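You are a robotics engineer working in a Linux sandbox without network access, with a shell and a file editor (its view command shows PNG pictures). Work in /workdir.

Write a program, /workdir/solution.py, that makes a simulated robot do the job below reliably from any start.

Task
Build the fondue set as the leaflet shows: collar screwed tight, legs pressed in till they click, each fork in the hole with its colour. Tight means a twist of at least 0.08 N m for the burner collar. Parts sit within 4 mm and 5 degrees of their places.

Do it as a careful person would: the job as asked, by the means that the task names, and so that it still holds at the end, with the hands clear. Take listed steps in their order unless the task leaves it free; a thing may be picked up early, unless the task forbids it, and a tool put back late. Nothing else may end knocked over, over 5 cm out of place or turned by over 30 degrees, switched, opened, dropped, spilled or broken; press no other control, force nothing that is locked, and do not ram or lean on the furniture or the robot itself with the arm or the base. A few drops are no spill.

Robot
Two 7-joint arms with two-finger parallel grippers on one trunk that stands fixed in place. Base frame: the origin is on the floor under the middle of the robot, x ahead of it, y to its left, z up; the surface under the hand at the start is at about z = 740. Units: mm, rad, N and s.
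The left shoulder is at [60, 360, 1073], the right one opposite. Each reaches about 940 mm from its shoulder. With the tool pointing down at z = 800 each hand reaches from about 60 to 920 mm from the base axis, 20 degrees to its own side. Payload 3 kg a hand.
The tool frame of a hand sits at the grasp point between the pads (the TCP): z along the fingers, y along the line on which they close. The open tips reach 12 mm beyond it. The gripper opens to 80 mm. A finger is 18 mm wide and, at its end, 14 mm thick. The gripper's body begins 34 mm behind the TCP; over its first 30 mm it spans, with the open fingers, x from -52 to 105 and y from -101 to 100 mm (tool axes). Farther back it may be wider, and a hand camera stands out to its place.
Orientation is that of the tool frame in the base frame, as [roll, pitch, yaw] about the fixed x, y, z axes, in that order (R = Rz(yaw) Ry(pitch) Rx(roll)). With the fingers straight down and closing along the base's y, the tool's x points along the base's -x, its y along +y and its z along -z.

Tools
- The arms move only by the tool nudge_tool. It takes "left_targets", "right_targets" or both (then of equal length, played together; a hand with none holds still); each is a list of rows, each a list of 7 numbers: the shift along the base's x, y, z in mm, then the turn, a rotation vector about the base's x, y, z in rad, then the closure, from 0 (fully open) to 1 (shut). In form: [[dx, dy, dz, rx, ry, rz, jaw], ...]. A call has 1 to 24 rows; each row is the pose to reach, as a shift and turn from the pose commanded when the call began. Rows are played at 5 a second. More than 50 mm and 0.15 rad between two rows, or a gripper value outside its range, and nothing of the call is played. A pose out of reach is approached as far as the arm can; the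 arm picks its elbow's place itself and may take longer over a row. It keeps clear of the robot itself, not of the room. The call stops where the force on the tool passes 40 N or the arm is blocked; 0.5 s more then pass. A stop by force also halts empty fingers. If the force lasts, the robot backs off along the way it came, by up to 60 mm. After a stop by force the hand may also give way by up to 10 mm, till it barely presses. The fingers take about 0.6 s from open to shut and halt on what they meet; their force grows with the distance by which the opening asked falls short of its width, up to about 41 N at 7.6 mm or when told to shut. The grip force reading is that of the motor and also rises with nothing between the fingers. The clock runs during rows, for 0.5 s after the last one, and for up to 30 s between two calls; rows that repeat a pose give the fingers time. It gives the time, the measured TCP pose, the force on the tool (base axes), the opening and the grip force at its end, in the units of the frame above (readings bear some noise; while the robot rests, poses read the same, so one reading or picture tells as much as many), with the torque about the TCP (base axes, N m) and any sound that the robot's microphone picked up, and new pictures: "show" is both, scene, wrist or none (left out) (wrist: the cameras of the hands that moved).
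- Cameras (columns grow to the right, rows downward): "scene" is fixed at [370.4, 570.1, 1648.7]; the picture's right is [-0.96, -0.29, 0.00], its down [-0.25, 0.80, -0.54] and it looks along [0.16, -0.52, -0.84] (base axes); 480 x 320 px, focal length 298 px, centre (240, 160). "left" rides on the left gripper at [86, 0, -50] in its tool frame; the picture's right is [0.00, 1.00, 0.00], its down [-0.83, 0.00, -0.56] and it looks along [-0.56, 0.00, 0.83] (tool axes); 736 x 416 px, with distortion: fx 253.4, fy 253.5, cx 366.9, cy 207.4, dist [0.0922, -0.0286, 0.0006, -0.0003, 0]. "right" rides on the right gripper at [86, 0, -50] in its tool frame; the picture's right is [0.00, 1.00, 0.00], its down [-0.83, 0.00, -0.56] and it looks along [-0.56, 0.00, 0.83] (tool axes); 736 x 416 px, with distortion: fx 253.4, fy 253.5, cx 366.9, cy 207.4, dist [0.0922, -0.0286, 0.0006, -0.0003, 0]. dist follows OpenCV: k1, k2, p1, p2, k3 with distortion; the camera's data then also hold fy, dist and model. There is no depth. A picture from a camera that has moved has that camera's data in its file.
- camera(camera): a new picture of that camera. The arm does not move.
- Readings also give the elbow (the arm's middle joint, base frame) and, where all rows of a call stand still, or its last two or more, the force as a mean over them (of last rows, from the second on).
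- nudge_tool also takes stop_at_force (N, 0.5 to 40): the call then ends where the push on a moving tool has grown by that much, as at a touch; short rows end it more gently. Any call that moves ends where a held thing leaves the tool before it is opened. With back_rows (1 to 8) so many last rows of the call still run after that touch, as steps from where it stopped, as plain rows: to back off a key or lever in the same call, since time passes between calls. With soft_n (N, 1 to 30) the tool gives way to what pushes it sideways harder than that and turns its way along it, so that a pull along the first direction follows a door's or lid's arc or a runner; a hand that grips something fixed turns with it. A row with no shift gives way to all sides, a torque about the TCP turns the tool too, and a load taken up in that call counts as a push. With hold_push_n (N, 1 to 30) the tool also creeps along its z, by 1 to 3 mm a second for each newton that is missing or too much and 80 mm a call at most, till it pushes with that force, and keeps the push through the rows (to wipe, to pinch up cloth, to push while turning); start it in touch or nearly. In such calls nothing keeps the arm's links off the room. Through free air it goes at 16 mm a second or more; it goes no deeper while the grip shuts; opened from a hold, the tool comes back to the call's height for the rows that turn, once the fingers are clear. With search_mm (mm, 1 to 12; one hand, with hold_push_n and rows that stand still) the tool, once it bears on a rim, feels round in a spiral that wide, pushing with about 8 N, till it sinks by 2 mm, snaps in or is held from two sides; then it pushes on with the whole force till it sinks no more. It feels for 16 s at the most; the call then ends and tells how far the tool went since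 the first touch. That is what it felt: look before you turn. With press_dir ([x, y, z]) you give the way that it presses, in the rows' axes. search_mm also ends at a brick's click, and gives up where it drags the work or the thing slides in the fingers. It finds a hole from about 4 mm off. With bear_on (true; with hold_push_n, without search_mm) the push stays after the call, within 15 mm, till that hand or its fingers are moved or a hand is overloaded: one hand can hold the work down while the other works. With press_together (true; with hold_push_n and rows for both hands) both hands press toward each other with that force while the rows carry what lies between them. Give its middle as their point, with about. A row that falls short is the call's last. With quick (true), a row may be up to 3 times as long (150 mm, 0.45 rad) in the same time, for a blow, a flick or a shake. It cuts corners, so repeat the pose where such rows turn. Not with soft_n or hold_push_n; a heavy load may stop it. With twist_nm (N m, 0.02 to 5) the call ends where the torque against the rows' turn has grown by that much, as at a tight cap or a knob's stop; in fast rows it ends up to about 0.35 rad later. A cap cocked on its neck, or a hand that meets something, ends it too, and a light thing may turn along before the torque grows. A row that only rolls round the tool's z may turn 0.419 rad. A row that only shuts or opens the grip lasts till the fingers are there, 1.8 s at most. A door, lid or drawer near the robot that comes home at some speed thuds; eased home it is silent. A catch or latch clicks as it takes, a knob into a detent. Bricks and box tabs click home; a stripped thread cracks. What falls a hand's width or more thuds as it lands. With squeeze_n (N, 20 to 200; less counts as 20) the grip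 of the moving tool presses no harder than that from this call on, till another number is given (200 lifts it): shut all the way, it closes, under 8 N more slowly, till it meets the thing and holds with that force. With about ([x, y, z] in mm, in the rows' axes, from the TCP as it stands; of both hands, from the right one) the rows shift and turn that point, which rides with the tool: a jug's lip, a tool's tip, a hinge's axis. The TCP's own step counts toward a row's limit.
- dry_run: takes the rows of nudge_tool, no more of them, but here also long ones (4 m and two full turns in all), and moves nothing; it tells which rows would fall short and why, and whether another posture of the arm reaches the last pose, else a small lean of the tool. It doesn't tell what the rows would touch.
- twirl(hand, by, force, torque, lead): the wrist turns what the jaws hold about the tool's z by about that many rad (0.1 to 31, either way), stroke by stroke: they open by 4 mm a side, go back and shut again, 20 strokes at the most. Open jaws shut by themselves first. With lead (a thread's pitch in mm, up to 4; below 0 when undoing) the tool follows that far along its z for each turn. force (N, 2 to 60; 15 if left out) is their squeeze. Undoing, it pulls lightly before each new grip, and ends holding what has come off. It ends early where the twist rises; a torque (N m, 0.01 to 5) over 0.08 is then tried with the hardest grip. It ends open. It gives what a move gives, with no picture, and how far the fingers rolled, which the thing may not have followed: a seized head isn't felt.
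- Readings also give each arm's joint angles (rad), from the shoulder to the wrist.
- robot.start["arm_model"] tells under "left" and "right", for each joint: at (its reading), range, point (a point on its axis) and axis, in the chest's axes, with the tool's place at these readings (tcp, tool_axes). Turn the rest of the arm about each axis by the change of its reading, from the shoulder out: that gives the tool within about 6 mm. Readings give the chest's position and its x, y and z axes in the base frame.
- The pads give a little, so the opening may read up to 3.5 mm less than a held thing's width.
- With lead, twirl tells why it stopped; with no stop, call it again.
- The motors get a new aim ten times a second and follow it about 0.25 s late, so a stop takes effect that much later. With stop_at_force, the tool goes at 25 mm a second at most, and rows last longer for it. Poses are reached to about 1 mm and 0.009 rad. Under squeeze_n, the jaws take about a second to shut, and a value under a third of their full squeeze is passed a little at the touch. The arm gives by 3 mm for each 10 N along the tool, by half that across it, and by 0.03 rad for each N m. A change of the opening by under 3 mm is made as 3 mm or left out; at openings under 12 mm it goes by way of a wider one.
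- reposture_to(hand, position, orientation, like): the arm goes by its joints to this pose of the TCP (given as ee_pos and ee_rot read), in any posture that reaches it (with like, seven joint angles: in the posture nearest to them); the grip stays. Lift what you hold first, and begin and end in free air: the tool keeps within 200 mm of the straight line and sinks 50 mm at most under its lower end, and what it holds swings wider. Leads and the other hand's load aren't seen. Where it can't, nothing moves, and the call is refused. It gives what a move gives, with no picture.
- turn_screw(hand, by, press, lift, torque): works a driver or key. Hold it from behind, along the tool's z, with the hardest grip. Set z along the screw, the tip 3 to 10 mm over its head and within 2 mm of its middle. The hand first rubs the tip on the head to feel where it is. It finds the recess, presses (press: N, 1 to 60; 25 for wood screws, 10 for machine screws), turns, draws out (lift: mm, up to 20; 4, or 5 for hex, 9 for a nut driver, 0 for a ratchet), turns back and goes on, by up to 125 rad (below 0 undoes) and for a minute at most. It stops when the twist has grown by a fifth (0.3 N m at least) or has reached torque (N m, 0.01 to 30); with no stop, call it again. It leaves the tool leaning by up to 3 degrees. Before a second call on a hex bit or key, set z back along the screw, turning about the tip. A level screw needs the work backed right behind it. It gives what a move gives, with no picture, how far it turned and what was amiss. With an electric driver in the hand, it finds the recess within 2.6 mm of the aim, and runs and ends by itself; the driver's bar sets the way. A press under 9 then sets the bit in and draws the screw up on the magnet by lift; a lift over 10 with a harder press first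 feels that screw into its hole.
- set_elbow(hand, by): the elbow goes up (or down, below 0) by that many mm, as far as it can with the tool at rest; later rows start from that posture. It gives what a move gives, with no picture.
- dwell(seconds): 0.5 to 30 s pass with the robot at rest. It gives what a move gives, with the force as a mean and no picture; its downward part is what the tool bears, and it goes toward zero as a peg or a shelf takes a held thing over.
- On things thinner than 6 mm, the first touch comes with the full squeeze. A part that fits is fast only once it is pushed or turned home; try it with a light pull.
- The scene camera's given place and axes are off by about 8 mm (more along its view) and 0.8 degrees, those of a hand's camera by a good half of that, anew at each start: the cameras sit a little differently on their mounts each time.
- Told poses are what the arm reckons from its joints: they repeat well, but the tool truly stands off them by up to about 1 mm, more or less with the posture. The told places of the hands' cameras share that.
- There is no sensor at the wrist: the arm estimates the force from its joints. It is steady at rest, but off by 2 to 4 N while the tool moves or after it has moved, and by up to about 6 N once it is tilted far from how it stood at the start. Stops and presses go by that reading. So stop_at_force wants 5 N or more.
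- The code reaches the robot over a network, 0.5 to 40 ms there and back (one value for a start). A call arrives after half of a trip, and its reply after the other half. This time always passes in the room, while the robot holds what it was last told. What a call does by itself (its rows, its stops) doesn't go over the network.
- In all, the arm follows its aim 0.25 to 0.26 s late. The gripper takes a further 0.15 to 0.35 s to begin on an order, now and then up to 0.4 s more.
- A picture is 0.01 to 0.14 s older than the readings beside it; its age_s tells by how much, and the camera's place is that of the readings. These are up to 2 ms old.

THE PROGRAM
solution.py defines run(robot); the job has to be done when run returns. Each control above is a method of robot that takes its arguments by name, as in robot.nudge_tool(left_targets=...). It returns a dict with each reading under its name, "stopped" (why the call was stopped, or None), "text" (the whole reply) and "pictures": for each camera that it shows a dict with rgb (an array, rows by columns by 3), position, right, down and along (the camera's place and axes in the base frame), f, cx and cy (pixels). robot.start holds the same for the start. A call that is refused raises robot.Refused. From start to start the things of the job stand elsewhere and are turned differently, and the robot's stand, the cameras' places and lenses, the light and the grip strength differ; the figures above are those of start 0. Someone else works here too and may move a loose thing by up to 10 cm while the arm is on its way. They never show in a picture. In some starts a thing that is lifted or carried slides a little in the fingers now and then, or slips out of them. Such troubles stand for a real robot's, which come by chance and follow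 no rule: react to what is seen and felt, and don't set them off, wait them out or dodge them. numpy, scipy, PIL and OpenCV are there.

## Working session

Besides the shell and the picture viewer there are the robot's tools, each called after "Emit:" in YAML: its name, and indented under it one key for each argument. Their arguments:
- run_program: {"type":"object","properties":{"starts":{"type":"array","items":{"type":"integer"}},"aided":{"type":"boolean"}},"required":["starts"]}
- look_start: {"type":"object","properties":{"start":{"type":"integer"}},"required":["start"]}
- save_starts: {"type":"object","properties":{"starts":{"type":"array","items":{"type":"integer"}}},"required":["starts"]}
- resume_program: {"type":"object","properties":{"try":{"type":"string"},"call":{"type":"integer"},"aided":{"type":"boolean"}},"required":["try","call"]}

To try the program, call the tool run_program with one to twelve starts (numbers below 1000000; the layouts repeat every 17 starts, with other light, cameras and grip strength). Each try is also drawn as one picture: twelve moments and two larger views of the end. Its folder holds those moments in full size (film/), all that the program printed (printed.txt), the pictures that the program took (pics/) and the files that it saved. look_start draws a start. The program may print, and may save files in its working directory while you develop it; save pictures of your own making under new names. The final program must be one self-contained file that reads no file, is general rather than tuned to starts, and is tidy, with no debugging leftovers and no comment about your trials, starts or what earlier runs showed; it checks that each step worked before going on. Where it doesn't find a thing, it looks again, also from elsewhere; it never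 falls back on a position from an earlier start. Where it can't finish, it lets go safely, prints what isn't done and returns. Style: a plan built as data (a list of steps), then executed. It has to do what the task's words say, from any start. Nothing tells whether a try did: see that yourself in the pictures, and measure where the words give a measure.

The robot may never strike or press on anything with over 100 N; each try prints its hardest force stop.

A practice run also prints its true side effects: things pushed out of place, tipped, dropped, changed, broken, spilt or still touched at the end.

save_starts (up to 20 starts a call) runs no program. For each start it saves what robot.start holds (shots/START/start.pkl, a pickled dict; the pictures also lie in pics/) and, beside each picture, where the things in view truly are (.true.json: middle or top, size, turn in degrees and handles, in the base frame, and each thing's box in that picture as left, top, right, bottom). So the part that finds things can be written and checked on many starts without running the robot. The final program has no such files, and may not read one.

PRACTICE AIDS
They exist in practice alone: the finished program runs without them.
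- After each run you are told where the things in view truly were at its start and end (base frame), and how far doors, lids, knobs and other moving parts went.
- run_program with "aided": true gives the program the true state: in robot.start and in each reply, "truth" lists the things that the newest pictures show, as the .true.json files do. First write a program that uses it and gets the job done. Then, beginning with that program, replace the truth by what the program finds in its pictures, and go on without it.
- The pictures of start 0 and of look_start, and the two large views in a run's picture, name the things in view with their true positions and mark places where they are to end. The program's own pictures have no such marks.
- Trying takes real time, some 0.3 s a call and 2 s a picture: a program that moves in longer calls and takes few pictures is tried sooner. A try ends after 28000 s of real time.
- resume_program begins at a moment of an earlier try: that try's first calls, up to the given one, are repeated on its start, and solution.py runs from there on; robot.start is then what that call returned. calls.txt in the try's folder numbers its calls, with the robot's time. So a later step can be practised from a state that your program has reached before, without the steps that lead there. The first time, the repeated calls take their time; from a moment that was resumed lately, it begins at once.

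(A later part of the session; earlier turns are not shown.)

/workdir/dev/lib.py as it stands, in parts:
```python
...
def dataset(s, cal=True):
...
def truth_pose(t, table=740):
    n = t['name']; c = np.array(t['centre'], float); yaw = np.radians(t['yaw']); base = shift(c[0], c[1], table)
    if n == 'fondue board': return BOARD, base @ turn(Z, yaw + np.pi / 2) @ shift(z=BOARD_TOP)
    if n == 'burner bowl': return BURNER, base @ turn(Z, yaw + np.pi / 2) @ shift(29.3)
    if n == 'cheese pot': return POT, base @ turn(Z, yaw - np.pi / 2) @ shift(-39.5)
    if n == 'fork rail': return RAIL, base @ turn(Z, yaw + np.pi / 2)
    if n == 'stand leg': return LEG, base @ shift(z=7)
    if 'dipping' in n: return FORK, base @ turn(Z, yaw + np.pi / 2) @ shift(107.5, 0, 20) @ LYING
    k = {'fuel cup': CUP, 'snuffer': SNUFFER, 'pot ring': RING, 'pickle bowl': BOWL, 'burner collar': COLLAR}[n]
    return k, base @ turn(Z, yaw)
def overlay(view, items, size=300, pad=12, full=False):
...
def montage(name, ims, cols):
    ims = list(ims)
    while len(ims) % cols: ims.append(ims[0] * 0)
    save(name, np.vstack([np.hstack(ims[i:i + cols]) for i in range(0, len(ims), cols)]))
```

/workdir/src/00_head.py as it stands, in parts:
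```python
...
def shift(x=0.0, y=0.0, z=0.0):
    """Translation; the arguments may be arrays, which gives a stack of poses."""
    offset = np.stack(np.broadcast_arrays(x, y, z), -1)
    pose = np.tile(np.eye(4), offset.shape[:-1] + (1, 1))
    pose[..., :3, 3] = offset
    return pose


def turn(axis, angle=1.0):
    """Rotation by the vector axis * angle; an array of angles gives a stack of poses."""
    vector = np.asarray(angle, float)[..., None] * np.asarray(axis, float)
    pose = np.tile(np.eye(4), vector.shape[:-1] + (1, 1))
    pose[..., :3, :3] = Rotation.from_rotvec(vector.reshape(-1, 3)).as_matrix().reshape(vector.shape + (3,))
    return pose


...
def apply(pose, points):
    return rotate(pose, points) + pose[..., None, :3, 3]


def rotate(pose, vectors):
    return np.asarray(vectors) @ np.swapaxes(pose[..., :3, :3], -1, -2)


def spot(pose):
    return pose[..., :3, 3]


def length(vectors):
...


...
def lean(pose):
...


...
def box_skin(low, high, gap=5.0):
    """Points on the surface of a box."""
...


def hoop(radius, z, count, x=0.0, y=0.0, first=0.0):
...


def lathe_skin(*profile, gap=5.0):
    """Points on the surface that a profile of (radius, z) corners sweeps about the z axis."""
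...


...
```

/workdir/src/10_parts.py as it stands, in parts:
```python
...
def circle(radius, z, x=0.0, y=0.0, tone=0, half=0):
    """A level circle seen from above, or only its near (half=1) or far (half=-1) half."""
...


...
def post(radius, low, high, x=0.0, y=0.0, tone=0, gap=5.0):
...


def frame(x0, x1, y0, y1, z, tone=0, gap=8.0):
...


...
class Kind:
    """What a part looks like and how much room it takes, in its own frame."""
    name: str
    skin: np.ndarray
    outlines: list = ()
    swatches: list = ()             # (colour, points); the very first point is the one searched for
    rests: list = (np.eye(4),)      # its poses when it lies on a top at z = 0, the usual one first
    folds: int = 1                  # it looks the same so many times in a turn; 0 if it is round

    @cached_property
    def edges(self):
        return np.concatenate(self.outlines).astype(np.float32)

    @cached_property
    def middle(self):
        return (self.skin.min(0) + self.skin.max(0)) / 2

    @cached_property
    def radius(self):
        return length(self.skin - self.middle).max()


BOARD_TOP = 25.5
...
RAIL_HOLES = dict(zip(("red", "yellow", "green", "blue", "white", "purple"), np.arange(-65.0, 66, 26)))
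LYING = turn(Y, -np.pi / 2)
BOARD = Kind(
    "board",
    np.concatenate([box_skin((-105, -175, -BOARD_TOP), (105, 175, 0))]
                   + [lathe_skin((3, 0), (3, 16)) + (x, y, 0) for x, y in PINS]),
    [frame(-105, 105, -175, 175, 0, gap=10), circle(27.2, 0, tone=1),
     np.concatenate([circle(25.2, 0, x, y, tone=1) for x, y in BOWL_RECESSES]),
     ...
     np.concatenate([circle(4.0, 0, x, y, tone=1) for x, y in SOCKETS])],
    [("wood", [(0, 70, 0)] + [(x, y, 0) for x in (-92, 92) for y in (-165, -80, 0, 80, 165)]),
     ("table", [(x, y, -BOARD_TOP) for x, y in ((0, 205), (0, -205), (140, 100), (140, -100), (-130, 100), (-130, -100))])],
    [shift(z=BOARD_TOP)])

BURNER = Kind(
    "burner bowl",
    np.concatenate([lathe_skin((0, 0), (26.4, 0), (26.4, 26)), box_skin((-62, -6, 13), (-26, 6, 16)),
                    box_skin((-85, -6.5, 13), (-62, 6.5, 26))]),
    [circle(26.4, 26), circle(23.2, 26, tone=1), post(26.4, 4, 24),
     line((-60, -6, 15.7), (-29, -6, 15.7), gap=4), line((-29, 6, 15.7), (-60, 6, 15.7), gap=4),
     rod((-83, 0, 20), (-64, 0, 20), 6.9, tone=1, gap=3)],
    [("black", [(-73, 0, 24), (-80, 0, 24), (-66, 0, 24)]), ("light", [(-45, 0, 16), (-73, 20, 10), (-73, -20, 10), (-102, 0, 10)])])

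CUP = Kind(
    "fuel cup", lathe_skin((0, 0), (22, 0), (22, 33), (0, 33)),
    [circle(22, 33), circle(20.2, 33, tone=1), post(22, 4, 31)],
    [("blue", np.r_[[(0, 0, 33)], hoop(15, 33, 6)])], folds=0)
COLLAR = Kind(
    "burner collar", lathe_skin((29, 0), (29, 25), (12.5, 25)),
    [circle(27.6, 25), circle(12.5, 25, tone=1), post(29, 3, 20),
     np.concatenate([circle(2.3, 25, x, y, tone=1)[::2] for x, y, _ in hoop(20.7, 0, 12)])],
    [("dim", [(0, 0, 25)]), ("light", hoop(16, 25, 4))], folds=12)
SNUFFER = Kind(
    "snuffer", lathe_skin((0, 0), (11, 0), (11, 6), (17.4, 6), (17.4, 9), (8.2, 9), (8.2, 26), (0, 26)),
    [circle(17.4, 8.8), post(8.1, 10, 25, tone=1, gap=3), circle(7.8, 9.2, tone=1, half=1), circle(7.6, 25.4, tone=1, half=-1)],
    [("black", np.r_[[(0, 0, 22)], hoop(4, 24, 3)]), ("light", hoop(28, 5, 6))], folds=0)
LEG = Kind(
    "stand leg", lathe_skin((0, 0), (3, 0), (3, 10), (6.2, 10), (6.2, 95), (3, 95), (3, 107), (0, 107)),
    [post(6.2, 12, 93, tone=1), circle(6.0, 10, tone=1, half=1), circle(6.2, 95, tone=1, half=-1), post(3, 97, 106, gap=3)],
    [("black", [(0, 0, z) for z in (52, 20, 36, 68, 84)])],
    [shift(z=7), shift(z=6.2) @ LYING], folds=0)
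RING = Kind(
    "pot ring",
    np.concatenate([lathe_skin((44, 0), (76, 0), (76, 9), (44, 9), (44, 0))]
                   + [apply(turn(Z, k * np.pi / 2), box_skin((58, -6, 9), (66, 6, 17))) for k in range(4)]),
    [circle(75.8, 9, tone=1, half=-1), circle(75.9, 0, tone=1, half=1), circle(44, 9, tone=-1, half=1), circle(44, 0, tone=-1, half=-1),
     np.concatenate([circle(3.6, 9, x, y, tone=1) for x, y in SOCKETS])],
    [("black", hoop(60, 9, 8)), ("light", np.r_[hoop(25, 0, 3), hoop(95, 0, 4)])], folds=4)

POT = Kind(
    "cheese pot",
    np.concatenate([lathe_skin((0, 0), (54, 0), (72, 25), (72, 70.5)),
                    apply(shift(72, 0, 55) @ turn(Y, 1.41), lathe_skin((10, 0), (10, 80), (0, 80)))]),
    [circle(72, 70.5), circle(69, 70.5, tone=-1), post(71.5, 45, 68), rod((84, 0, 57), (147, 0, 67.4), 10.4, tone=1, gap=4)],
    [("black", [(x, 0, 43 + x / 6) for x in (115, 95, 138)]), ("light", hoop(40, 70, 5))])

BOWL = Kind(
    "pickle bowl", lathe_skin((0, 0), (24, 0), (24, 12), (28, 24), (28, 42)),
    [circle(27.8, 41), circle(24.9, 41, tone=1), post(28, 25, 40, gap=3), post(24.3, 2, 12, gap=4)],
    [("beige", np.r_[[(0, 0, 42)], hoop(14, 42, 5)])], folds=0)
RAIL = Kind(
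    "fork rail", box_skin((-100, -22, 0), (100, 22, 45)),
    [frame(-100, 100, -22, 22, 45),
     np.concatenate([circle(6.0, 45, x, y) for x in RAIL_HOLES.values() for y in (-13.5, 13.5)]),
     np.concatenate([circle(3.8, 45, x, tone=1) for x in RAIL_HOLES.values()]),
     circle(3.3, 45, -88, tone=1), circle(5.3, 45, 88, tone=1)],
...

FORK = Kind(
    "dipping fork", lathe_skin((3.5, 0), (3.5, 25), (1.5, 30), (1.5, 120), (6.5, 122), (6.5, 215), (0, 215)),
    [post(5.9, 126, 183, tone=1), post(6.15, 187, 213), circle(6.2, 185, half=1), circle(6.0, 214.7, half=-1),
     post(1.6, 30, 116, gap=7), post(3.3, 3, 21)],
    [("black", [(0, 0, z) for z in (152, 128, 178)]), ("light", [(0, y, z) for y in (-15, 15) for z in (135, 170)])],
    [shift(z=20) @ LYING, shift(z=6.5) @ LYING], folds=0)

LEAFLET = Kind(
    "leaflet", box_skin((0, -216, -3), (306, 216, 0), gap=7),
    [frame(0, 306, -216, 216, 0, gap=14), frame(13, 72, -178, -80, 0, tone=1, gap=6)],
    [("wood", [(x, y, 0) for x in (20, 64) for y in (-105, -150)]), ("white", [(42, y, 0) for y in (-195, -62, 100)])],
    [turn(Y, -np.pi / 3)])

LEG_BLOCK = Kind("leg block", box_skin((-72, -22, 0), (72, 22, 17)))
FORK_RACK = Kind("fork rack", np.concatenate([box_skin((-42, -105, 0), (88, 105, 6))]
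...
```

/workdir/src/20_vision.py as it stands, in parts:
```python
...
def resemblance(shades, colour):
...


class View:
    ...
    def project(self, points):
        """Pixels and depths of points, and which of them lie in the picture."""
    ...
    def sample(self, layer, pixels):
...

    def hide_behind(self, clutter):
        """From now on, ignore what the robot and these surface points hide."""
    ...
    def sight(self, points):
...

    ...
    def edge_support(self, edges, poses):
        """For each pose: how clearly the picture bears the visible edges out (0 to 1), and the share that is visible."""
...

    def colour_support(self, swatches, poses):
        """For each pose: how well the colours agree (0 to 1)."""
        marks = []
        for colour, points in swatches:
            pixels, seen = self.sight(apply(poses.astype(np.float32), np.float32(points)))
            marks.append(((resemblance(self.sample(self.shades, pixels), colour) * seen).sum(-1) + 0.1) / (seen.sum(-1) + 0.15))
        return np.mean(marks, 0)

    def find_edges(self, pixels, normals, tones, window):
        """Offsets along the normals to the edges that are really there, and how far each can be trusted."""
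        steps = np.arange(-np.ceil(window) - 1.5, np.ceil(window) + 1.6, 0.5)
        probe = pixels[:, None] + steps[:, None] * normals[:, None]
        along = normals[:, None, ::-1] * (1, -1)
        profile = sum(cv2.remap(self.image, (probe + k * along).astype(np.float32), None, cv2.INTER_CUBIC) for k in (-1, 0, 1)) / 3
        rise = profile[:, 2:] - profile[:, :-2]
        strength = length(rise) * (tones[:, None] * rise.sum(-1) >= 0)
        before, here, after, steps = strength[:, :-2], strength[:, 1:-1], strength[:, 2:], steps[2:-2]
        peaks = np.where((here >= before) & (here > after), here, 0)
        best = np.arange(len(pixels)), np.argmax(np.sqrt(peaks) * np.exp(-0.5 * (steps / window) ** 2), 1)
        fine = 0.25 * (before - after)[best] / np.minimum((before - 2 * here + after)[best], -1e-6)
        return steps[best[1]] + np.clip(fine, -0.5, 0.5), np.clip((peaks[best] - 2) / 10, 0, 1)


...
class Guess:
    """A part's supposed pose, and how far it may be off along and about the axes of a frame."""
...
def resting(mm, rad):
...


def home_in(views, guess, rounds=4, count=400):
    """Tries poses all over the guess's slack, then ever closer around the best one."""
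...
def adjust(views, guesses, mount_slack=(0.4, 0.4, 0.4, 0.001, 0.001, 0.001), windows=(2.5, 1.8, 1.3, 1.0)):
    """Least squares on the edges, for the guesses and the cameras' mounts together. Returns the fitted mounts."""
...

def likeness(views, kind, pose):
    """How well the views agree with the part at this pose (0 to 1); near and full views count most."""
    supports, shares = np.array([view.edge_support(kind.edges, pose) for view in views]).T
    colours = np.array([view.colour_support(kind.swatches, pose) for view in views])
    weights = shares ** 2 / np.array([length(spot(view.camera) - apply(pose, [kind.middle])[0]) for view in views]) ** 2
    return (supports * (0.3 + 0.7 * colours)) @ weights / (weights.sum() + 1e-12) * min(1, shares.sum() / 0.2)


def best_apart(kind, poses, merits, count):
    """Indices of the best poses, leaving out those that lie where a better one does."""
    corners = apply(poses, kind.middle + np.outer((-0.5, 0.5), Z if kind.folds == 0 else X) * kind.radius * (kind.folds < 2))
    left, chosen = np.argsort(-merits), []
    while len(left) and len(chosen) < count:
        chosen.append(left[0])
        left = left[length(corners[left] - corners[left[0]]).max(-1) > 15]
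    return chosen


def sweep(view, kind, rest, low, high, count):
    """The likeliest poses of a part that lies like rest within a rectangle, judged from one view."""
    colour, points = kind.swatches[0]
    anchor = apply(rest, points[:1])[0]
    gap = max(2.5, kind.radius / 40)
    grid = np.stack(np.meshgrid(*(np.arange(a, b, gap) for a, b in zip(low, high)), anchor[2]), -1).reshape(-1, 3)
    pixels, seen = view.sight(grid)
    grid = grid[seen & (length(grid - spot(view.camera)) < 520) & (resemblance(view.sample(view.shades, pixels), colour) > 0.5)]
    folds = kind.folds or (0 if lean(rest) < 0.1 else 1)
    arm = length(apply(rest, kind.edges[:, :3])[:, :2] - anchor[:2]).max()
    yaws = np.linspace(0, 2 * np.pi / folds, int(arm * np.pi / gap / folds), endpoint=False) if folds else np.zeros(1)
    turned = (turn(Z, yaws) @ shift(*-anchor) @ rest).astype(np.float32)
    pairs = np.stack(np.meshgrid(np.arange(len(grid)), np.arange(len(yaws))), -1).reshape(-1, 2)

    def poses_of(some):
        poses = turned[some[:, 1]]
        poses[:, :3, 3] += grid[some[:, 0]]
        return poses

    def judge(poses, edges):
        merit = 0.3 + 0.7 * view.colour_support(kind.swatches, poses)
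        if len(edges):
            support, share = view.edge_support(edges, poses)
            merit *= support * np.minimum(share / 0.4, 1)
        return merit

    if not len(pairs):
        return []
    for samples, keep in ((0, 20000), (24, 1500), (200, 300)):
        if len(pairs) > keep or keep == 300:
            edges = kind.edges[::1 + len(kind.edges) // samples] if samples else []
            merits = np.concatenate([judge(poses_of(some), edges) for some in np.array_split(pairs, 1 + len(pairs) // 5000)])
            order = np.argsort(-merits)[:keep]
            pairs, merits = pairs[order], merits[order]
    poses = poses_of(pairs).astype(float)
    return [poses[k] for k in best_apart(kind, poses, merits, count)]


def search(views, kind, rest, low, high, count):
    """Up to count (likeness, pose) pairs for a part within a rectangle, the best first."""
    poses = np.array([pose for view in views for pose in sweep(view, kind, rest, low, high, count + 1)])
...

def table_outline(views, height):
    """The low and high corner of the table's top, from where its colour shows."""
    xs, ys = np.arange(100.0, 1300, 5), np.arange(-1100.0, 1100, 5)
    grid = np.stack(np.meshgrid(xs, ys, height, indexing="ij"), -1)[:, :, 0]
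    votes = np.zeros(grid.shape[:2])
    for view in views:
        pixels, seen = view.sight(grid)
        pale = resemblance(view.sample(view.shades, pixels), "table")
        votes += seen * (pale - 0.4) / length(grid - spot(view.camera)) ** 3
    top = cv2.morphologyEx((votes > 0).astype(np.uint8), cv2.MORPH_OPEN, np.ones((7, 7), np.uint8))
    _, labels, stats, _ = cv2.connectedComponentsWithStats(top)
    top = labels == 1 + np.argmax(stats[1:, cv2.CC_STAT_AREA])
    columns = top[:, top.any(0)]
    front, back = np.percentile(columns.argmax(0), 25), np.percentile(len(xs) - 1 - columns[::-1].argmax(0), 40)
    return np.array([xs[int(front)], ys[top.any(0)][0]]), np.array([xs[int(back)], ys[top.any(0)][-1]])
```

```bash
cd /workdir; python3 - <<'E'
p='src/10_parts.py'; s=open(p).read()
a=s.index('FORK = Kind('); b=s.index('LEAFLET = Kind(')
s=s[:a]+'''

def fork(colour):
    swatches = [(colour, [(0, 0, z) for z in (200, 191, 209)]), ("black", [(0, 0, z) for z in (152, 128, 178)])]
    return Kind(
        colour + " fork", lathe_skin((3.5, 0), (3.5, 25), (1.5, 30), (1.5, 120), (6.5, 122), (6.5, 215), (0, 215)),
        [post(5.9, 126, 183, tone=1), post(6.15, 187, 213), circle(6.2, 185, half=1), circle(6.0, 214.7, half=-1),
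         post(1.6, 30, 116, gap=7), post(3.3, 3, 21)],
        swatches[::-1] if colour == "white" else swatches, [shift(z=20) @ LYING, shift(z=6.5) @ LYING], folds=0)


FORKS = {colour: fork(colour) for colour in RAIL_HOLES}

'''+s[b:]
s=s.replace('''[("black", [(-73, 0, 24), (-80, 0, 24), (-66, 0, 24)]), ("light", [(-45, 0, 16), (-73, 20, 10), (-73, -20, 10), (-102, 0, 10)])]''','''[("black", [(-73, 0, 24), (-79, 0, 24), (-67, 0, 24)]), ("light", [(-73, 22, 10), (-73, -22, 10), (-104, 0, 10), (-45, 0, 16)])]''')
s=s.replace('''("light", hoop(40, 70, 5))''','''("light", np.r_[[(115, 26, 60), (115, -26, 60)], hoop(40, 70, 5)])''')
s=s.replace('''[("wood", [(0, 70, 0)] + [(x, y, 0) for x in (-92, 92) for y in (-165, -80, 0, 80, 165)]),''','''[("wood", [(0, 70, 0)] + [(x, y, 0) for y in (-165, 165, 0) for x in (-92, 92)]),''')
open(p,'w').write(s)
p='src/20_vision.py'; s=open(p).read()
a=s.index('    def colour_support'); b=s.index('    def find_edges')
s=s[:a]+'''    def colour_at(self, colour, points):
        """How well the colour at points agrees (0 to 1); what cannot be seen counts as fair."""
        pixels, seen = self.sight(points)
        return np.where(seen, resemblance(self.sample(self.shades, pixels), colour), 0.6)

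'''+s[b:]
a=s.index('def likeness'); b=s.index('def best_apart')
s=s[:a]+'''def likeness(views, kind, poses):
    """How well the views agree with the part at each pose (0 to 1); near and full views count most."""
    total = weight = seen = 0
    for view in views:
        support, share = view.edge_support(kind.edges, poses)
        colours = [view.colour_at(colour, apply(poses, points)).mean(-1) for colour, points in kind.swatches]
        worth = (share * 300 / length(spot(view.camera) - apply(poses, [kind.middle])[..., 0, :])) ** 2
        total = total + worth * support * (0.2 + 0.4 * np.mean(colours, 0) + 0.4 * np.min(colours, 0))
        weight, seen = weight + worth, seen + share
    return total / (weight + 1e-9) * np.minimum(1, seen / 0.2)


'''+s[b:]
a=s.index('def sweep'); b=s.index('def table_outline')
s=s[:a]+'''def sweep(view, kind, rest, low, high, count):
    """The likeliest poses of a part that lies like rest within a rectangle, judged from one view."""
    (colour, anchor), *marks = [(colour, point) for colour, points in kind.swatches for point in apply(rest, points)]
    gap = max(2.5, kind.radius / 40)
    grid = np.stack(np.meshgrid(*(np.arange(a, b, gap) for a, b in zip(low, high)), anchor[2]), -1).reshape(-1, 3)
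    grid = grid[length(grid - spot(view.camera)) < 520].astype(np.float32)
    grid = grid[view.colour_at(colour, grid) > 0.65]
    folds = kind.folds or (0 if lean(rest) < 0.1 else 1)
    arm = length(apply(rest, kind.edges[:, :3])[:, :2] - anchor[:2]).max()
    turns = turn(Z, np.linspace(0, 2 * np.pi / folds, int(arm * np.pi / gap / folds), endpoint=False) if folds else [0])
    places, yaws = np.divmod(np.arange(len(grid) * len(turns)), len(turns))
    flaws = np.zeros(len(places))
    for colour, point in marks:
        flaws += 1 - view.colour_at(colour, grid[places] + np.float32(rotate(turns, [point - anchor])[:, 0])[yaws])
        keep = np.argsort(flaws, kind="stable")[:max(15000, len(flaws) // 2)]
        places, yaws, flaws = places[keep], yaws[keep], flaws[keep]
    poses = shift(*grid[places].T) @ (turns @ shift(*-anchor) @ rest)[yaws]
    on_table = ((spot(poses)[:, :2] > low) & (spot(poses)[:, :2] < high)).all(1)
    poses, colours = poses[on_table], np.maximum(1 - 1.5 * flaws[on_table] / len(marks), 0)
    if not len(poses):
        return []
    for samples, keep in ((20, 600), (160, 200)):
        support, share = view.edge_support(kind.edges[::1 + len(kind.edges) // samples], poses)
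        merits = support * np.minimum(share / 0.4, 1) * colours
        order = np.argsort(-merits)[:keep]
        poses, colours, merits = poses[order], colours[order], merits[order]
    return [poses[k] for k in best_apart(kind, poses, merits, count)]


def search(views, kind, rest, low, high, count):
    """Up to count (likeness, pose) pairs for a part within a rectangle, the best first."""
    poses = np.array([pose for view in views for pose in sweep(view, kind, rest, low, high, count + 1)])
    found = []
    for k in best_apart(kind, poses, likeness(views, kind, poses), count + 3) if len(poses) else ():
        guess = Guess(kind, poses[k], resting(3, 3 / kind.radius))
        near = [view for view in views if view.edge_support(kind.edges, poses[k])[1] > 0.15]
        if near:
            home_in(near, guess, 2, 150)
            adjust(near, [guess], windows=(2, 1.2))
            found.append(guess.best)
    if not found:
        return []
    merits = likeness(views, kind, np.array(found))
    return [(merits[k], found[k]) for k in best_apart(kind, np.array(found), merits, count)]


'''+s[b:]
open(p,'w').write(s)
p='dev/lib.py'; s=open(p).read()
s=s.replace("return FORK, base","return FORKS[n.split()[0]], base"); open(p,'w').write(s)
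E
cat > dev/t5.py <<'E'
from lib import *
for s in map(int,sys.argv[1:]):
    V,T=dataset(s); W=[v for v in V if v.tag in('survey','cal')]; TP=[truth_pose(t) for t in T]
    lo,hi=table_outline(W,740); out=f'{s}'; cloud=[np.zeros((0,3))]; t0=time.time(); ims=[]
    for k,n in [(BOARD,1),(LEAFLET,1),(POT,1),(RING,1),(RAIL,1)]+[(f,1) for f in FORKS.values()]+[(LEG,4),(CUP,1),(BOWL,3),(BURNER,1),(COLLAR,1),(SNUFFER,1)]:
        t=time.time()
        F=search(W[:8],k,shift(z=740)@k.rests[0],lo+10,hi-10,n+1)
        tp=[q for m,q in TP if m is k]
        err=[min([length(apply(q,[k.middle])[0]-apply(p,[k.middle])[0]) for q in tp]) if tp else -1 for _,p in F]
        bad=len(tp)>=n and max(err[:n])>4
        out+=f'  {k.name[:6]}'+(' BAD' if bad else '')+' '+' '.join(('|' if i==n else '')+f'{100*m:.0f}' for i,((m,p),e) in enumerate(zip(F,err)))
        if k is LEG:
            c=np.array([spot(p)[:2] for m,p in F[:4]]); c=c[np.argsort(c[:,1])]; out+=f' {length(np.diff(c,axis=0)).round()}'
        cloud+=[apply(p,k.skin) for m,p in F[:n]]
        for v in W[:8]: v.hide_behind(np.concatenate(cloud))
    print(out,f'{time.time()-t0:.0f}s',flush=True)
E
cd dev; export OMP_NUM_THREADS=1 OPENBLAS_NUM_THREADS=1; (python3 t5.py 0 1 2 3 4 5 6 7 8 > ../tmp/o1 2>&1 & python3 t5.py 9 10 11 12 13 14 15 16 > ../tmp/o2 2>&1; wait); cat ../tmp/o1 ../tmp/o2
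```

```text
0  board 68 |40  leafle 67 |55  cheese 80 |26  pot ri 75 |20  fork r 69 |15  red fo 61 |31  yellow 69 |44  green  58 |24  blue f 62 |27  white  61 |41  purple 61 |27  stand  67 66 62 56 |56 [108. 231. 453.]  fuel c 74 |11  pickle 75 74 73 |39  burner 68 |32  burner 47 |31  snuffe 68 |34 30s
1  board 67 |43  leafle 71 |19  cheese 78 |35  pot ri 80 |18  fork r 67 |11  red fo 63 |46  yellow 71 |41  green  63 |34  blue f 66 |29  white  61 |44  purple 60 |28  stand  77 76 76 73 |54 [36. 36. 36.]  fuel c 86 |16  pickle 81 79 77 |47  burner BAD 38 |37  burner 68 |37  snuffe 69 |31 34s
2  board 67 |37  leafle 67 |49  cheese 74 |31  pot ri 73 |9  fork r 38 |13  red fo 50 |48  yellow 60 |36  green  48 |33  blue f 53 |25  white  49 |40  purple 49 |32  stand  73 67 61 58 |49 [36. 36. 36.]  fuel c 79 |13  pickle 74 72 71 |36  burner 73 |42  burner 55 |32  snuffe 72 |28 32s
3  board 64 |42  leafle 29 |26  cheese 71 |27  pot ri 72 |10  fork r 56 |10  red fo 52 |36  yellow 57 |41  green  54 |29  blue f 57 |25  white  54 |37  purple 53 |24  stand  67 62 59 59 |39 [36. 36. 36.]  fuel c 71 |10  pickle 76 75 72 |24  burner 65 |23  burner 47 |31  snuffe 52 |38 34s
4  board 66 |42  leafle 66 |23  cheese 77 |26  pot ri 73 |19  fork r 58 |16  red fo 56 |21  yellow 62 |21  green  46 |21  blue f 58 |9  white  55 |42  purple 54  stand  76 70 69 62 |39 [36. 36. 36.]  fuel c 72 |12  pickle 71 71 69 |30  burner BAD 35 |32  burner 47 |33  snuffe 64 |36 31s
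5  board 60 |36  leafle 66 |51  cheese 65 |28  pot ri 65 |9  fork r 58 |12  red fo 54 |54  yellow 64 |43  green  51  blue f 58 |14  white  49 |34  purple 54 |21  stand  66 65 60 56 |52 [36. 37. 37.]  fuel c 81 |10  pickle 72 71 67 |22  burner 58 |26  burner 53 |30  snuffe 61 |28 32s
6  board 68 |39  leafle 65 |48  cheese 75 |26  pot ri 75 |20  fork r 64 |17  red fo 57 |25  yellow 66 |24  green  50 |26  blue f 60 |16  white  53 |42  purple 57 |24  stand  70 66 61 57 |44 [36. 36. 36.]  fuel c 80 |10  pickle 77 75 75 |27  burner BAD 32 |22  burner 56 |32  snuffe 71 |37 38s
7  board 64 |38  leafle 66 |55  cheese 71 |31  pot ri 72 |13  fork r 68 |15  red fo 59 |45  yellow 66 |47  green  58 |16  blue f 61 |27  white  57 |39  purple 59 |25  stand  77 68 68 62 |50 [36. 37. 36.]  fuel c 74 |11  pickle 76 74 73 |40  burner BAD 37 |34  burner 56 |33  snuffe 72 |33 33s
8  board 62 |40  leafle 23 |21  cheese 78 |29  pot ri 74 |22  fork r 59 |8  red fo 59 |39  yellow 66 |40  green  60 |25  blue f 62 |25  white  59 |36  purple 58 |24  stand  73 69 65 61 |43 [36. 36. 36.]  fuel c 63 |11  pickle 74 74 72 |23  burner 68 |25  burner 48 |32  snuffe 68 |30 29s
9  board 63 |40  leafle 71 |48  cheese 64 |31  pot ri 77 |10  fork r 69 |17  red fo 59 |50  yellow 65 |42  green  56 |21  blue f 58 |30  white  57 |43  purple 57 |26  stand  72 69 68 58 |49 [36. 36. 35.]  fuel c 81 |11  pickle 76 74 72 |35  burner BAD 35 |34  burner 67 |32  snuffe 58 |32 31s
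10  board 68 |44  leafle 71 |49  cheese 74 |27  pot ri 76 |17  fork r 63 |10  red fo 58 |48  yellow 66 |38  green  55 |36  blue f 59 |25  white  56 |45  purple 56 |27  stand  81 73 73 66 |54 [35. 35. 36.]  fuel c 85 |19  pickle 73 73 73 |41  burner 71 |41  burner 63 |34  snuffe 76 |29 33s
11  board 67 |42  leafle 72 |56  cheese 79 |24  pot ri 75 |15  fork r 63 |12  red fo 56 |34  yellow 61 |43  green  48 |17  blue f 55 |14  white  54 |40  purple 52 |23  stand  70 64 58 56 |40 [36. 36. 36.]  fuel c 73 |8  pickle 71 70 70 |33  burner BAD 37 |31  burner 50 |34  snuffe 66 |38 32s
12  board 65 |37  leafle 65 |46  cheese 70 |30  pot ri 72 |13  fork r 64 |11  red fo 62 |41  yellow 69 |10  green  61 |28  blue f 62 |28  white  62 |34  purple 59 |27  stand  71 66 65 52 |49 [ 72.  37. 623.]  fuel c 83 |12  pickle 76 73 71 |35  burner BAD 31 |26  burner 54 |32  snuffe 62 |27 32s
13  board 68 |41  leafle 70 |54  cheese 79 |37  pot ri 73 |10  fork r 63 |16  red fo 64 |22  yellow 70 |17  green  63 |25  blue f 64 |26  white  62 |42  purple 63 |25  stand  69 66 58 54 |43 [36. 36. 37.]  fuel c 84 |15  pickle 79 77 74 |30  burner BAD 30 |30  burner 44 |34  snuffe 74 |44 33s
14  board 68 |39  leafle 70 |52  cheese 69 |30  pot ri 70 |11  fork r 78 |13  red fo 61 |26  yellow 65 |47  green  58 |35  blue f 58 |27  white  59 |36  purple 57 |25  stand  79 73 70 62 |52 [36. 36. 36.]  fuel c 82 |10  pickle 76 74 74 |33  burner BAD 28 |26  burner 64 |30  snuffe 70 |31 32s
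15  board 64 |42  leafle 72 |49  cheese 82 |28  pot ri 70 |10  fork r 63 |12  red fo 59 |39  yellow 64 |38  green  61 |26  blue f 59 |24  white  59 |39  purple 57 |23  stand  67 67 60 56 |40 [36. 36. 36.]  fuel c 82 |11  pickle 76 74 73 |24  burner 49 |28  burner 47 |35  snuffe 70 |40 37s
16  board 68 |39  leafle 68 |47  cheese 73 |30  pot ri 76 |24  fork r 64 |13  red fo 56 |29  yellow 62 |37  green  56 |20  blue f 55 |24  white  54 |44  purple 53  stand  73 67 65 62 |48 [36. 36. 36.]  fuel c 77 |9  pickle 77 74 71 |33  burner BAD 37 |32  burner 57 |31  snuffe 75 |35 30s
```

```bash
cd /workdir; python3 - <<'E'
p='src/10_parts.py'; s=open(p).read()
s=s.replace('''    folds: int = 1                  # it looks the same so many times in a turn; 0 if it is round
''','''    folds: int = 1                  # it looks the same so many times in a turn; 0 if it is round
    hub: int = 0                    # so many of its first outlines are round about z; it is searched for by those
''')
s=s.replace("# (colour, points); the very first point is the one searched for","# (colour, points); a part without a hub is searched for by the first point")
s=s.replace('''(-104, 0, 10), (-45, 0, 16)])])''','''(-104, 0, 10)])], hub=2)''')
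s=s.replace('''hoop(40, 70, 5)])])''','''hoop(40, 70, 5)])], hub=2)''')
s=s.replace('''hoop(95, 0, 4)])], folds=4)''','''hoop(95, 0, 4)])], folds=4, hub=4)''')
s=s.replace('''LEG_BLOCK = Kind("leg block", box_skin((-72, -22, 0), (72, 22, 17)))''','''BLOCK_HOLES = [shift(x, 0, 7) for x in (-54, -18, 18, 54)]
LEG_BLOCK = Kind(
    "leg block", box_skin((-72, -22, 0), (72, 22, 17)),
    [frame(-72, 72, -22, 22, 17)] + [LEG.edges + np.r_[spot(hole), np.zeros(8)] for hole in BLOCK_HOLES],
    [("black", [(x, 0, z) for z in (80, 35) for x in (-18, 54, -54, 18)]), ("wood", [(x, y, 17) for x in (-36, 36) for y in (-15, 15)])])
''')
open(p,'w').write(s)
p='src/20_vision.py'; s=open(p).read()
a=s.index('    (colour, anchor), *marks'); b=s.index('    folds = kind.folds or')
s=s[:a]+'''    marks = [(colour, point) for colour, points in kind.swatches for point in apply(rest, points)]
    anchor = spot(rest) if kind.hub else marks[0][1]
    gap = max(2.5, kind.radius / 40)
    grid = np.stack(np.meshgrid(*(np.arange(a, b, gap) for a, b in zip(low, high)), anchor[2]), -1).reshape(-1, 3)
    grid = grid[length(grid - spot(view.camera)) < 520].astype(np.float32)
    if kind.hub:
        hub, grid = np.concatenate(kind.outlines[:kind.hub], dtype=np.float32), grid[view.project(grid)[2]]
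        for samples, keep in ((10, 3000), (100, 100)):
            support, share = view.edge_support(hub[::1 + len(hub) // samples], shift(*(grid - anchor).T) @ rest)
            grid = grid[np.argsort(-support * np.minimum(share, 0.6))[:keep]]
    else:
        grid = grid[view.colour_at(marks[0][0], grid) > 0.65]
'''+s[b:]
open(p,'w').write(s)
p='dev/t5.py'; s=open(p).read()
s=s.replace("[(BOARD,1),(LEAFLET,1),(POT,1),(RING,1),(RAIL,1)]","[(BOARD,1),(POT,1),(RING,1),(RAIL,1),(BOWL,3),(LEAFLET,1),(LEG_BLOCK,1)]").replace("[(LEG,4),(CUP,1),(BOWL,3),","[(CUP,1),")
s=s.replace("f'{100*m:.0f}' for","f'{100*m:.0f}'+(f'({e:.0f})' if i==n and m>.45 else '') for")
s=s.replace("        for v in W[:8]: v.hide","        if k is LEG_BLOCK: cloud+=[apply(F[0][1]@h,LEG.skin) for h in BLOCK_HOLES]; out+=str([round(min(length(spot(F[0][1]@h)-spot(q)) for h in BLOCK_HOLES)) for m,q in TP if m is LEG])\n        for v in W[:8]: v.hide")
s=s.replace("k.name[:6]","k.name[:3]")
open(p,'w').write(s)
E
cd dev; export OMP_NUM_THREADS=1 OPENBLAS_NUM_THREADS=1; (python3 t5.py 0 1 2 3 4 5 6 7 8 > ../tmp/o1 2>&1 & python3 t5.py 9 10 11 12 13 14 15 16 > ../tmp/o2 2>&1; wait); cat ../tmp/o1 ../tmp/o2
```

```text
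0  boa 68 |40  che 81 |32  pot 75 |20  for 69 |15  pic 75 74 73 |39  lea 67 |57(-1)  leg 49 |49(-1)[1, 1]  red 61 |31  yel 69 |44  gre 58 |24  blu 62 |27  whi 61 |41  pur 61 |27  fue 74 |12  bur 66 |42  bur 47 |31  snu 68 |30 35s
1  boa 67 |43  che 77 |50(14)  pot 80 |17  for 67 |17  pic 81 79 77 |47(263)  lea 72 |22  leg 64 |64(-1)[]  red 63 |46(373)  yel 71 |41  gre 63 |34  blu 66 |13  whi 61 |44  pur 60 |28  fue 86 |16  bur 65 |45  bur 68 |37  snu 69 |30 36s
2  boa 67 |37  che 72 |47(61)  pot 73 |10  for 38 |9  pic 74 72 71 |36  lea 68 |52(-1)  leg 49 |49(-1)[0, 0]  red 50 |48(348)  yel 60 |36  gre 48 |33  blu 53 |24  whi 49 |39  pur 49 |32  fue 79 |13  bur 73 |41  bur 55 |32  snu 72 |28 32s
3  boa 42 |16  che 76 |34  pot 71 |10  for 56 |10  pic 75 74 71 |25  lea 25 |23  leg 42 |42[2]  red 52 |36  yel 57 |46(1153)  gre 54 |29  blu 57 |25  whi 54 |36  pur 53 |24  fue 71 |13  bur 65 |55(224)  bur 47 |32  snu 49 |41 36s
4  boa 67 |42  che 77 |31  pot 72 |18  for 58 |16  pic 71 71 69 |30  lea 22 |20  leg 57 |57(-1)[0, 1]  red 56 |21  yel 62 |28  gre 49 |28  blu 58 |9  whi 54 |40  pur 54  fue 72 |9  bur 68 |47(207)  bur 47 |33  snu 64 |28 35s
5  boa 60 |36  che 66 |37  pot 65 |9  for 58 |16  pic 72 71 67 |23  lea 67 |51(-1)  leg 49 |49(-1)[]  red 54 |54(365)  yel 64 |43  gre 51  blu 58 |26  whi 49 |32  pur 54 |21  fue 81 |12  bur 58 |41  bur 53 |30  snu 61 |28 39s
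6  boa 68 |39  che 75 |33  pot 75 |24  for 64 |17  pic 77 75 75 |27  lea 66 |51(-1)  leg 51 |51(-1)[]  red 58 |26  yel 66 |23  gre 54 |28  blu 60 |16  whi 58 |40  pur 57  fue 80 |10  bur 59 |42  bur 56 |32  snu 71 |37 37s
7  boa 64 |38  che 71 |42  pot 72 |16  for 68 |15  pic 76 74 73 |40  lea 29 |19  leg 46 |46(-1)[]  red 59 |45(325)  yel 66 |47(224)  gre 58 |16  blu 61 |27  whi 57 |40  pur 59 |25  fue 74 |10  bur 69 |45(58)  bur 56 |32  snu 72 |33 34s
8  boa 40 |17  che 75 |45(81)  pot 73 |19  for 59 |14  pic 73 72 71 |23  lea 21 |21  leg 50 |50(-1)[]  red 61 |41  yel 64 |40  gre 62 |27  blu 61 |25  whi 59 |36  pur 58 |25  fue 63 |11  bur 68 |40  bur 48 |32  snu 68 |31 34s
9  boa 63 |40  che 64 |42  pot 77 |10  for 69 |17  pic 76 74 72 |37  lea 71 |48(-1)  leg 56 |56(-1)[]  red 59 |50(428)  yel 65 |42  gre 55 |18  blu 58 |30  whi 57 |40  pur 57 |26  fue 81 |11  bur 54 |46(218)  bur 67 |31  snu 58 |32 35s
10  boa 68 |44  che 74 |45(66)  pot 76 |14  for 63 |15  pic 73 73 73 |41  lea 71 |47(-1)  leg 55 |55(-1)[]  red 58 |48(347)  yel 66 |38  gre 55 |36  blu 59 |25  whi 56 |45  pur 56 |27  fue 85 |19  bur 71 |45  bur 63 |34  snu 76 |28 35s
11  boa 67 |42  che 79 |47(75)  pot 75 |19  for 63 |16  pic 71 70 70 |33  lea 72 |57(-1)  leg 49 |49(-1)[]  red 56 |30  yel 61 |43  gre 52 |21  blu 55 |14  whi 54 |33  pur 52  fue 73 |8  bur 67 |40  bur 50 |34  snu 66 |33 34s
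12  boa 65 |37  che 70 |33  pot 72 |13  for 64 |15  pic 76 73 71 |35  lea 66 |48(-1)  leg 54 |54(-1)[]  red 62 |41  yel 69 |10  gre 61 |28  blu 62 |28  whi 62 |34  pur 59 |27  fue 83 |12  bur 64 |42  bur 54 |30  snu 62 |27 36s
13  boa 69 |41  che 79 |53(8)  pot 73 |11  for 63 |16  pic 79 77 74 |30  lea 71 |55(-1)  leg 47 |47(-1)[]  red 64 |21  yel 70 |30  gre 63 |25  blu 64 |26  whi 62 |39  pur 63 |25  fue 84 |15  bur 68 |41  bur 44 |33  snu 74 |44 35s
14  boa 68 |39  che 72 |41  pot 70 |11  for 78 |18  pic 76 74 74 |33  lea 71 |53(-1)  leg 61 |61(-1)[]  red 61 |26  yel 65 |47(283)  gre 58 |25  blu 58 |27  whi 59 |36  pur 57 |25  fue 82 |10  bur 70 |41  bur 64 |30  snu 70 |31 38s
15  boa 42 |19  che 82 |51(76)  pot 70 |11  for 63 |16  pic 76 74 73 |24  lea 72 |49(-1)  leg 49 |49(-1)[0, 1]  red 59 |39  yel 64 |38  gre 61 |27  blu 59 |24  whi 59 |39  pur 57 |23  fue 82 |11  bur 49 |43  bur 47 |35  snu 70 |40 37s
16  boa 68 |39  che 73 |46(77)  pot 76 |19  for 64 |13  pic 77 74 71 |33  lea 23 |20  leg 54 |54(-1)[]  red 56 |29  yel 62 |37  gre 57 |22  blu 55 |24  whi 54 |31  pur 53  fue 70 |12  bur 66 |44  bur 57 |35  snu 75 |38 33s
```

```bash
cd /workdir; python3 - <<'E'
p='src/10_parts.py'; s=open(p).read()
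s=s.replace('''[frame(-105, 105, -175, 175, 0, gap=10), circle(27.2, 0, tone=1),''','''[circle(27.2, 0, tone=1), frame(-105, 105, -175, 175, 0, gap=10),''')
s=s.replace('''[("wood", [(0, 70, 0)] + [(x, y, 0) for y in (-165, 165, 0) for x in (-92, 92)]),''','''[("wood", [(x, y, 0) for y in (-165, 165, 0) for x in (-92, 92)]),''')
s=s.replace('''    [shift(z=BOARD_TOP)])''','''    [shift(z=BOARD_TOP)], hub=1)''')
s=s.replace('''    [turn(Y, -np.pi / 3)])''','''    [turn(Y, -np.pi / 3)], swing=0.4)''')
s=s.replace('''    hub: int = 0 ''','''    swing: float = np.pi            # how far it may be turned either way
    hub: int = 0 ''')
s=s.replace('''for x in (-36, 36) for y in (-15, 15)])])''','''for x in (-36, 36) for y in (-15, 15)])],
    swing=np.pi / 2)''')
open(p,'w').write(s)
p='src/20_vision.py'; s=open(p).read()
s=s.replace("gap = max(2.5, kind.radius / 40)","gap = 2.5 if kind.hub else max(2.5, kind.radius / 60)")
a=s.index('    folds = kind.folds or'); b=s.index('    places, yaws = np.divmod')
s=s[:a]+'''    swing = kind.swing / kind.folds if kind.folds else np.pi * (lean(rest) > 0.1)
    arm = length(apply(rest, kind.edges[:, :3])[:, :2] - anchor[:2]).max()
    turns = turn(Z, np.linspace(-swing, swing, int(swing * arm / gap) + 1, endpoint=False))
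'''+s[b:]
s=s.replace('''keep = np.argsort(flaws, kind="stable")[:max(15000, len(flaws) // 2)]''','''keep = flaws <= max(0.8, np.median(flaws)) if len(flaws) > 15000 else slice(None)''')
s=s.replace('''        weight, seen = weight + worth, seen + share
    return total / (weight + 1e-9) * np.minimum(1, seen / 0.2)''','''        weight, seen = weight + worth, np.maximum(seen, share)
    return total / (weight + 1e-9) * np.minimum(1, seen / enough)''')
s=s.replace("def likeness(views, kind, poses):","def likeness(views, kind, poses, enough=0.55):")
s=s.replace("near and full views count most.","near and full views count most.\n\n    It is marked down unless one view shows at least the share enough of its edges.\n    ")
open(p,'w').write(s)
E
cd dev; export OMP_NUM_THREADS=1 OPENBLAS_NUM_THREADS=1; (python3 t5.py 0 1 2 3 4 5 6 7 8 > ../tmp/o1 2>&1 & python3 t5.py 9 10 11 12 13 14 15 16 > ../tmp/o2 2>&1; wait); cat ../tmp/o1 ../tmp/o2
```

```text
0  boa 67 |40  che 80 |29  pot 75 |12  for 69 |15  pic 75 74 73 |39  lea 66 |52(-1)  leg 51 |49(-1)[2, 2]  red 61 |32  yel 69 |48(293)  gre 58 |23  blu 63 |27  whi 61 |43  pur 61 |25  fue 74 |12  bur 66 |43  bur 47 |31  snu 68 |26 35s
1  boa 67 |43  che 78 |51(13)  pot 80 |12  for 67 |17  pic 81 79 77 |47(263)  lea 73 |48(-1)  leg 64 |64(-1)[]  red 63 |46(373)  yel 72 |40  gre 63 |23  blu 66 |28  whi 60 |48(390)  pur 61 |27  fue 86 |16  bur 65 |40  bur 68 |37  snu 69 |29 41s
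2  boa 66 |36  che 71 |47(63)  pot 72 |10  for 38 |9  pic 74 72 71 |36  lea 68 |53(-1)  leg 49 |49(-1)[0, 0]  red 51 |49(348)  yel 60 |36  gre 48 |33  blu 52 |25  whi 49 |40  pur 49 |30  fue 79 |13  bur 73 |42  bur 55 |34  snu 72 |29 37s
3  boa 63 |41  che 76 |34  pot 71 |11  for 55 |13  pic 75 74 71 |25  lea 67 |12  leg 42 |35[2]  red 52 |36  yel 57 |46(1154)  gre 54 |22  blu 57 |26  whi 54 |34  pur 53 |24  fue 71 |13  bur 65 |45(227)  bur 47 |31  snu 67 |38 40s
4  boa 67 |42  che 77 |31  pot 73 |12  for 58 |16  pic 71 71 69 |30  lea 67 |52(-1)  leg 57 |39[0, 0]  red 56 |6  yel 62 |31  gre 49 |22  blu 58 |22  whi 56 |42  pur 53 |19  fue 72 |9  bur 68 |40  bur 46 |33  snu 64 |27 36s
5  boa 59 |36  che 66 |37  pot 66 |10  for 58 |16  pic 72 71 67 |23  lea 68 |50(-1)  leg 49 |48(-1)[]  red 54 |53(364)  yel 64 |43  gre 51 |19  blu 59 |21  whi 49 |36  pur 54 |18  fue 81 |12  bur 58 |41  bur 53 |30  snu 61 |27 40s
6  boa 67 |39  che 75 |32  pot 75 |11  for 64 |17  pic 77 75 75 |27  lea 68 |52(-1)  leg 51 |51(-1)[]  red 58 |26  yel 66 |24  gre 54 |28  blu 60 |22  whi 58 |41  pur 57 |24  fue 80 |10  bur 59 |41  bur 55 |32  snu 71 |37 43s
7  boa 63 |38  che 71 |42  pot 72 |10  for 68 |15  pic 76 74 73 |40  lea 67 |55(-1)  leg 46 |46(-1)[]  red 59 |47(326)  yel 66 |42  gre 58 |16  blu 61 |27  whi 58 |39  pur 59 |24  fue 74 |10  bur 69 |44  bur 56 |32  snu 72 |32 37s
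8  boa 62 |39  che 76 |47(81)  pot 73 |12  for 59 |14  pic 73 72 71 |23  lea 63 |39  leg 50 |50(-1)[]  red 59 |32  yel 66 |41  gre 61 |25  blu 62 |25  whi 59 |37  pur 57 |24  fue 63 |11  bur 68 |40  bur 48 |32  snu 68 |31 43s
9  boa 63 |40  che 64 |41  pot 77 |10  for 69 |17  pic 76 74 72 |37  lea 71 |48(-1)  leg 56 |56(-1)[]  red 58 |51(428)  yel 66 |41  gre 56  blu 58 |29  whi 57 |44  pur 57 |26  fue 81 |11  bur 56 |46(218)  bur 67 |30  snu 58 |24 37s
10  boa 68 |44  che 74 |45  pot 76 |12  for 63 |15  pic 73 73 73 |41  lea 70 |21  leg 55 |43[]  red 59 |49(347)  yel 66 |36  gre 55 |25  blu 60 |26  whi 57 |43  pur 57 |27  fue 85 |19  bur 71 |45  bur 62 |34  snu 76 |27 39s
11  boa 67 |41  che 79 |46(79)  pot 75 |13  for 63 |16  pic 71 70 70 |33  lea 72 |57(-1)  leg 49 |49(-1)[]  red 56 |32  yel 61 |42  gre 51 |21  blu 55 |23  whi 55 |35  pur 52 |23  fue 73 |8  bur 67 |41  bur 50 |34  snu 66 |34 37s
12  boa 65 |37  che 70 |33  pot 72 |10  for 64 |15  pic 76 73 71 |35  lea 69 |44  leg 53 |31[]  red 62 |33  yel 70 |32  gre 61 |28  blu 61 |28  whi 62 |35  pur 59 |28  fue 83 |12  bur 64 |45  bur 54 |31  snu 62 |29 40s
13  boa 68 |41  che 79 |53(8)  pot 73 |11  for 63 |16  pic 79 77 74 |30  lea 71 |62(-1)  leg 47 |34[]  red 63 |27  yel 70 |15  gre 63 |24  blu 63 |28  whi 62 |45  pur 63 |25  fue 84 |15  bur 69 |41  bur 44 |34  snu 74 |44 38s
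14  boa 69 |39  che 69 |43  pot 71 |10  for 78 |18  pic 76 74 74 |33  lea 71 |48(-1)  leg 61 |61(-1)[]  red 60 |27  yel 65 |27  gre 57  blu 58 |25  whi 59 |35  pur 57 |18  fue 82 |10  bur 70 |42  bur 64 |30  snu 70 |29 40s
15  boa 64 |42  che 82 |51(76)  pot 70 |11  for 63 |16  pic 76 74 73 |25  lea 71 |44  leg 49 |34[0, 1]  red 59 |31  yel 64 |41  gre 61 |26  blu 60 |24  whi 59 |38  pur 57 |25  fue 82 |11  bur 49 |43  bur 48 |34  snu 70 |40 41s
16  boa 67 |39  che 73 |47(77)  pot 76 |9  for 64 |13  pic 77 74 71 |33  lea 69 |53(-1)  leg 54 |53(-1)[]  red 57 |26  yel 62 |38  gre 57 |22  blu 56 |22  whi 54 |43  pur 54 |19  fue 77 |9  bur 66 |39  bur 58 |31  snu 75 |33 36s
```

```bash
cd /workdir/dev; cat > t6.py <<'E'
from lib import *
ims=[]
for s,k,i in ((5,FORKS['red'],1),(2,RAIL,0),(3,LEG_BLOCK,0),(13,COLLAR,0),(15,BURNER,0)):
    V,T=dataset(s); W=V[:8]; lo,hi=table_outline(W,740)
    m,p=search(W,k,shift(z=740)@k.rests[0],lo+10,hi-10,2)[i]
    W=sorted(W,key=lambda v:-v.edge_support(k.edges,p)[1]/length(spot(v.camera)-spot(p)))[:4]
    print(s,k.name,m,spot(p),[np.round(v.edge_support(k.edges,p),2) for v in W],[[round(float(v.colour_at(c,apply(p,q)).mean()),2) for c,q in k.swatches] for v in W])
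    ims+=[overlay(v,[(k,p)],330) for v in W]
montage('a',ims,4)
E
python3 t6.py
```

```text
5 red fork 0.5306888170551648 [666.38 676.01 759.98] [array([0.54, 0.9 ]), array([0.35, 0.14]), array([0., 0.]), array([0., 0.])] [[0.98, 1.0], [0.6, 0.6], [0.6, 0.6], [0.6, 0.6]]
2 fork rail 0.37978319971222635 [928.54 359.24 740.03] [array([0.57, 1.  ]), array([0.58, 0.64]), array([0.5 , 0.55]), array([0.12, 0.03])] [[1.0, 1.0, 1.0, 0.23, 1.0, 1.0], [0.6, 0.6, 1.0, 0.92, 1.0, 1.0], [1.0, 1.0, 1.0, 0.37, 0.6, 0.6], [0.6, 0.6, 0.6, 0.6, 0.6, 0.6]]
3 leg block 0.42286264254641975 [484.81 -54.38 740.18] [array([0.59, 0.87]), array([0.6 , 0.87]), array([0.09, 0.01]), array([0., 0.])] [[1.0, 0.5], [1.0, 0.54], [0.6, 0.6], [0.6, 0.6]]
13 burner collar 0.4359248494106934 [ 496.53 -177.29  740.17] [array([0.47, 1.  ]), array([0.44, 1.  ]), array([0.65, 0.9 ]), array([0., 0.])] [[1.0, 1.0], [1.0, 1.0], [0.16, 1.0], [0.6, 0.6]]
15 burner bowl 0.4855896367579564 [ 633.09 -378.36  739.94] [array([0.62, 0.8 ]), array([0.61, 0.79]), array([0.68, 0.6 ]), array([0.58, 0.59])] [[0.6, 0.6], [0.6, 0.6], [1.0, 1.0], [1.0, 1.0]]
```

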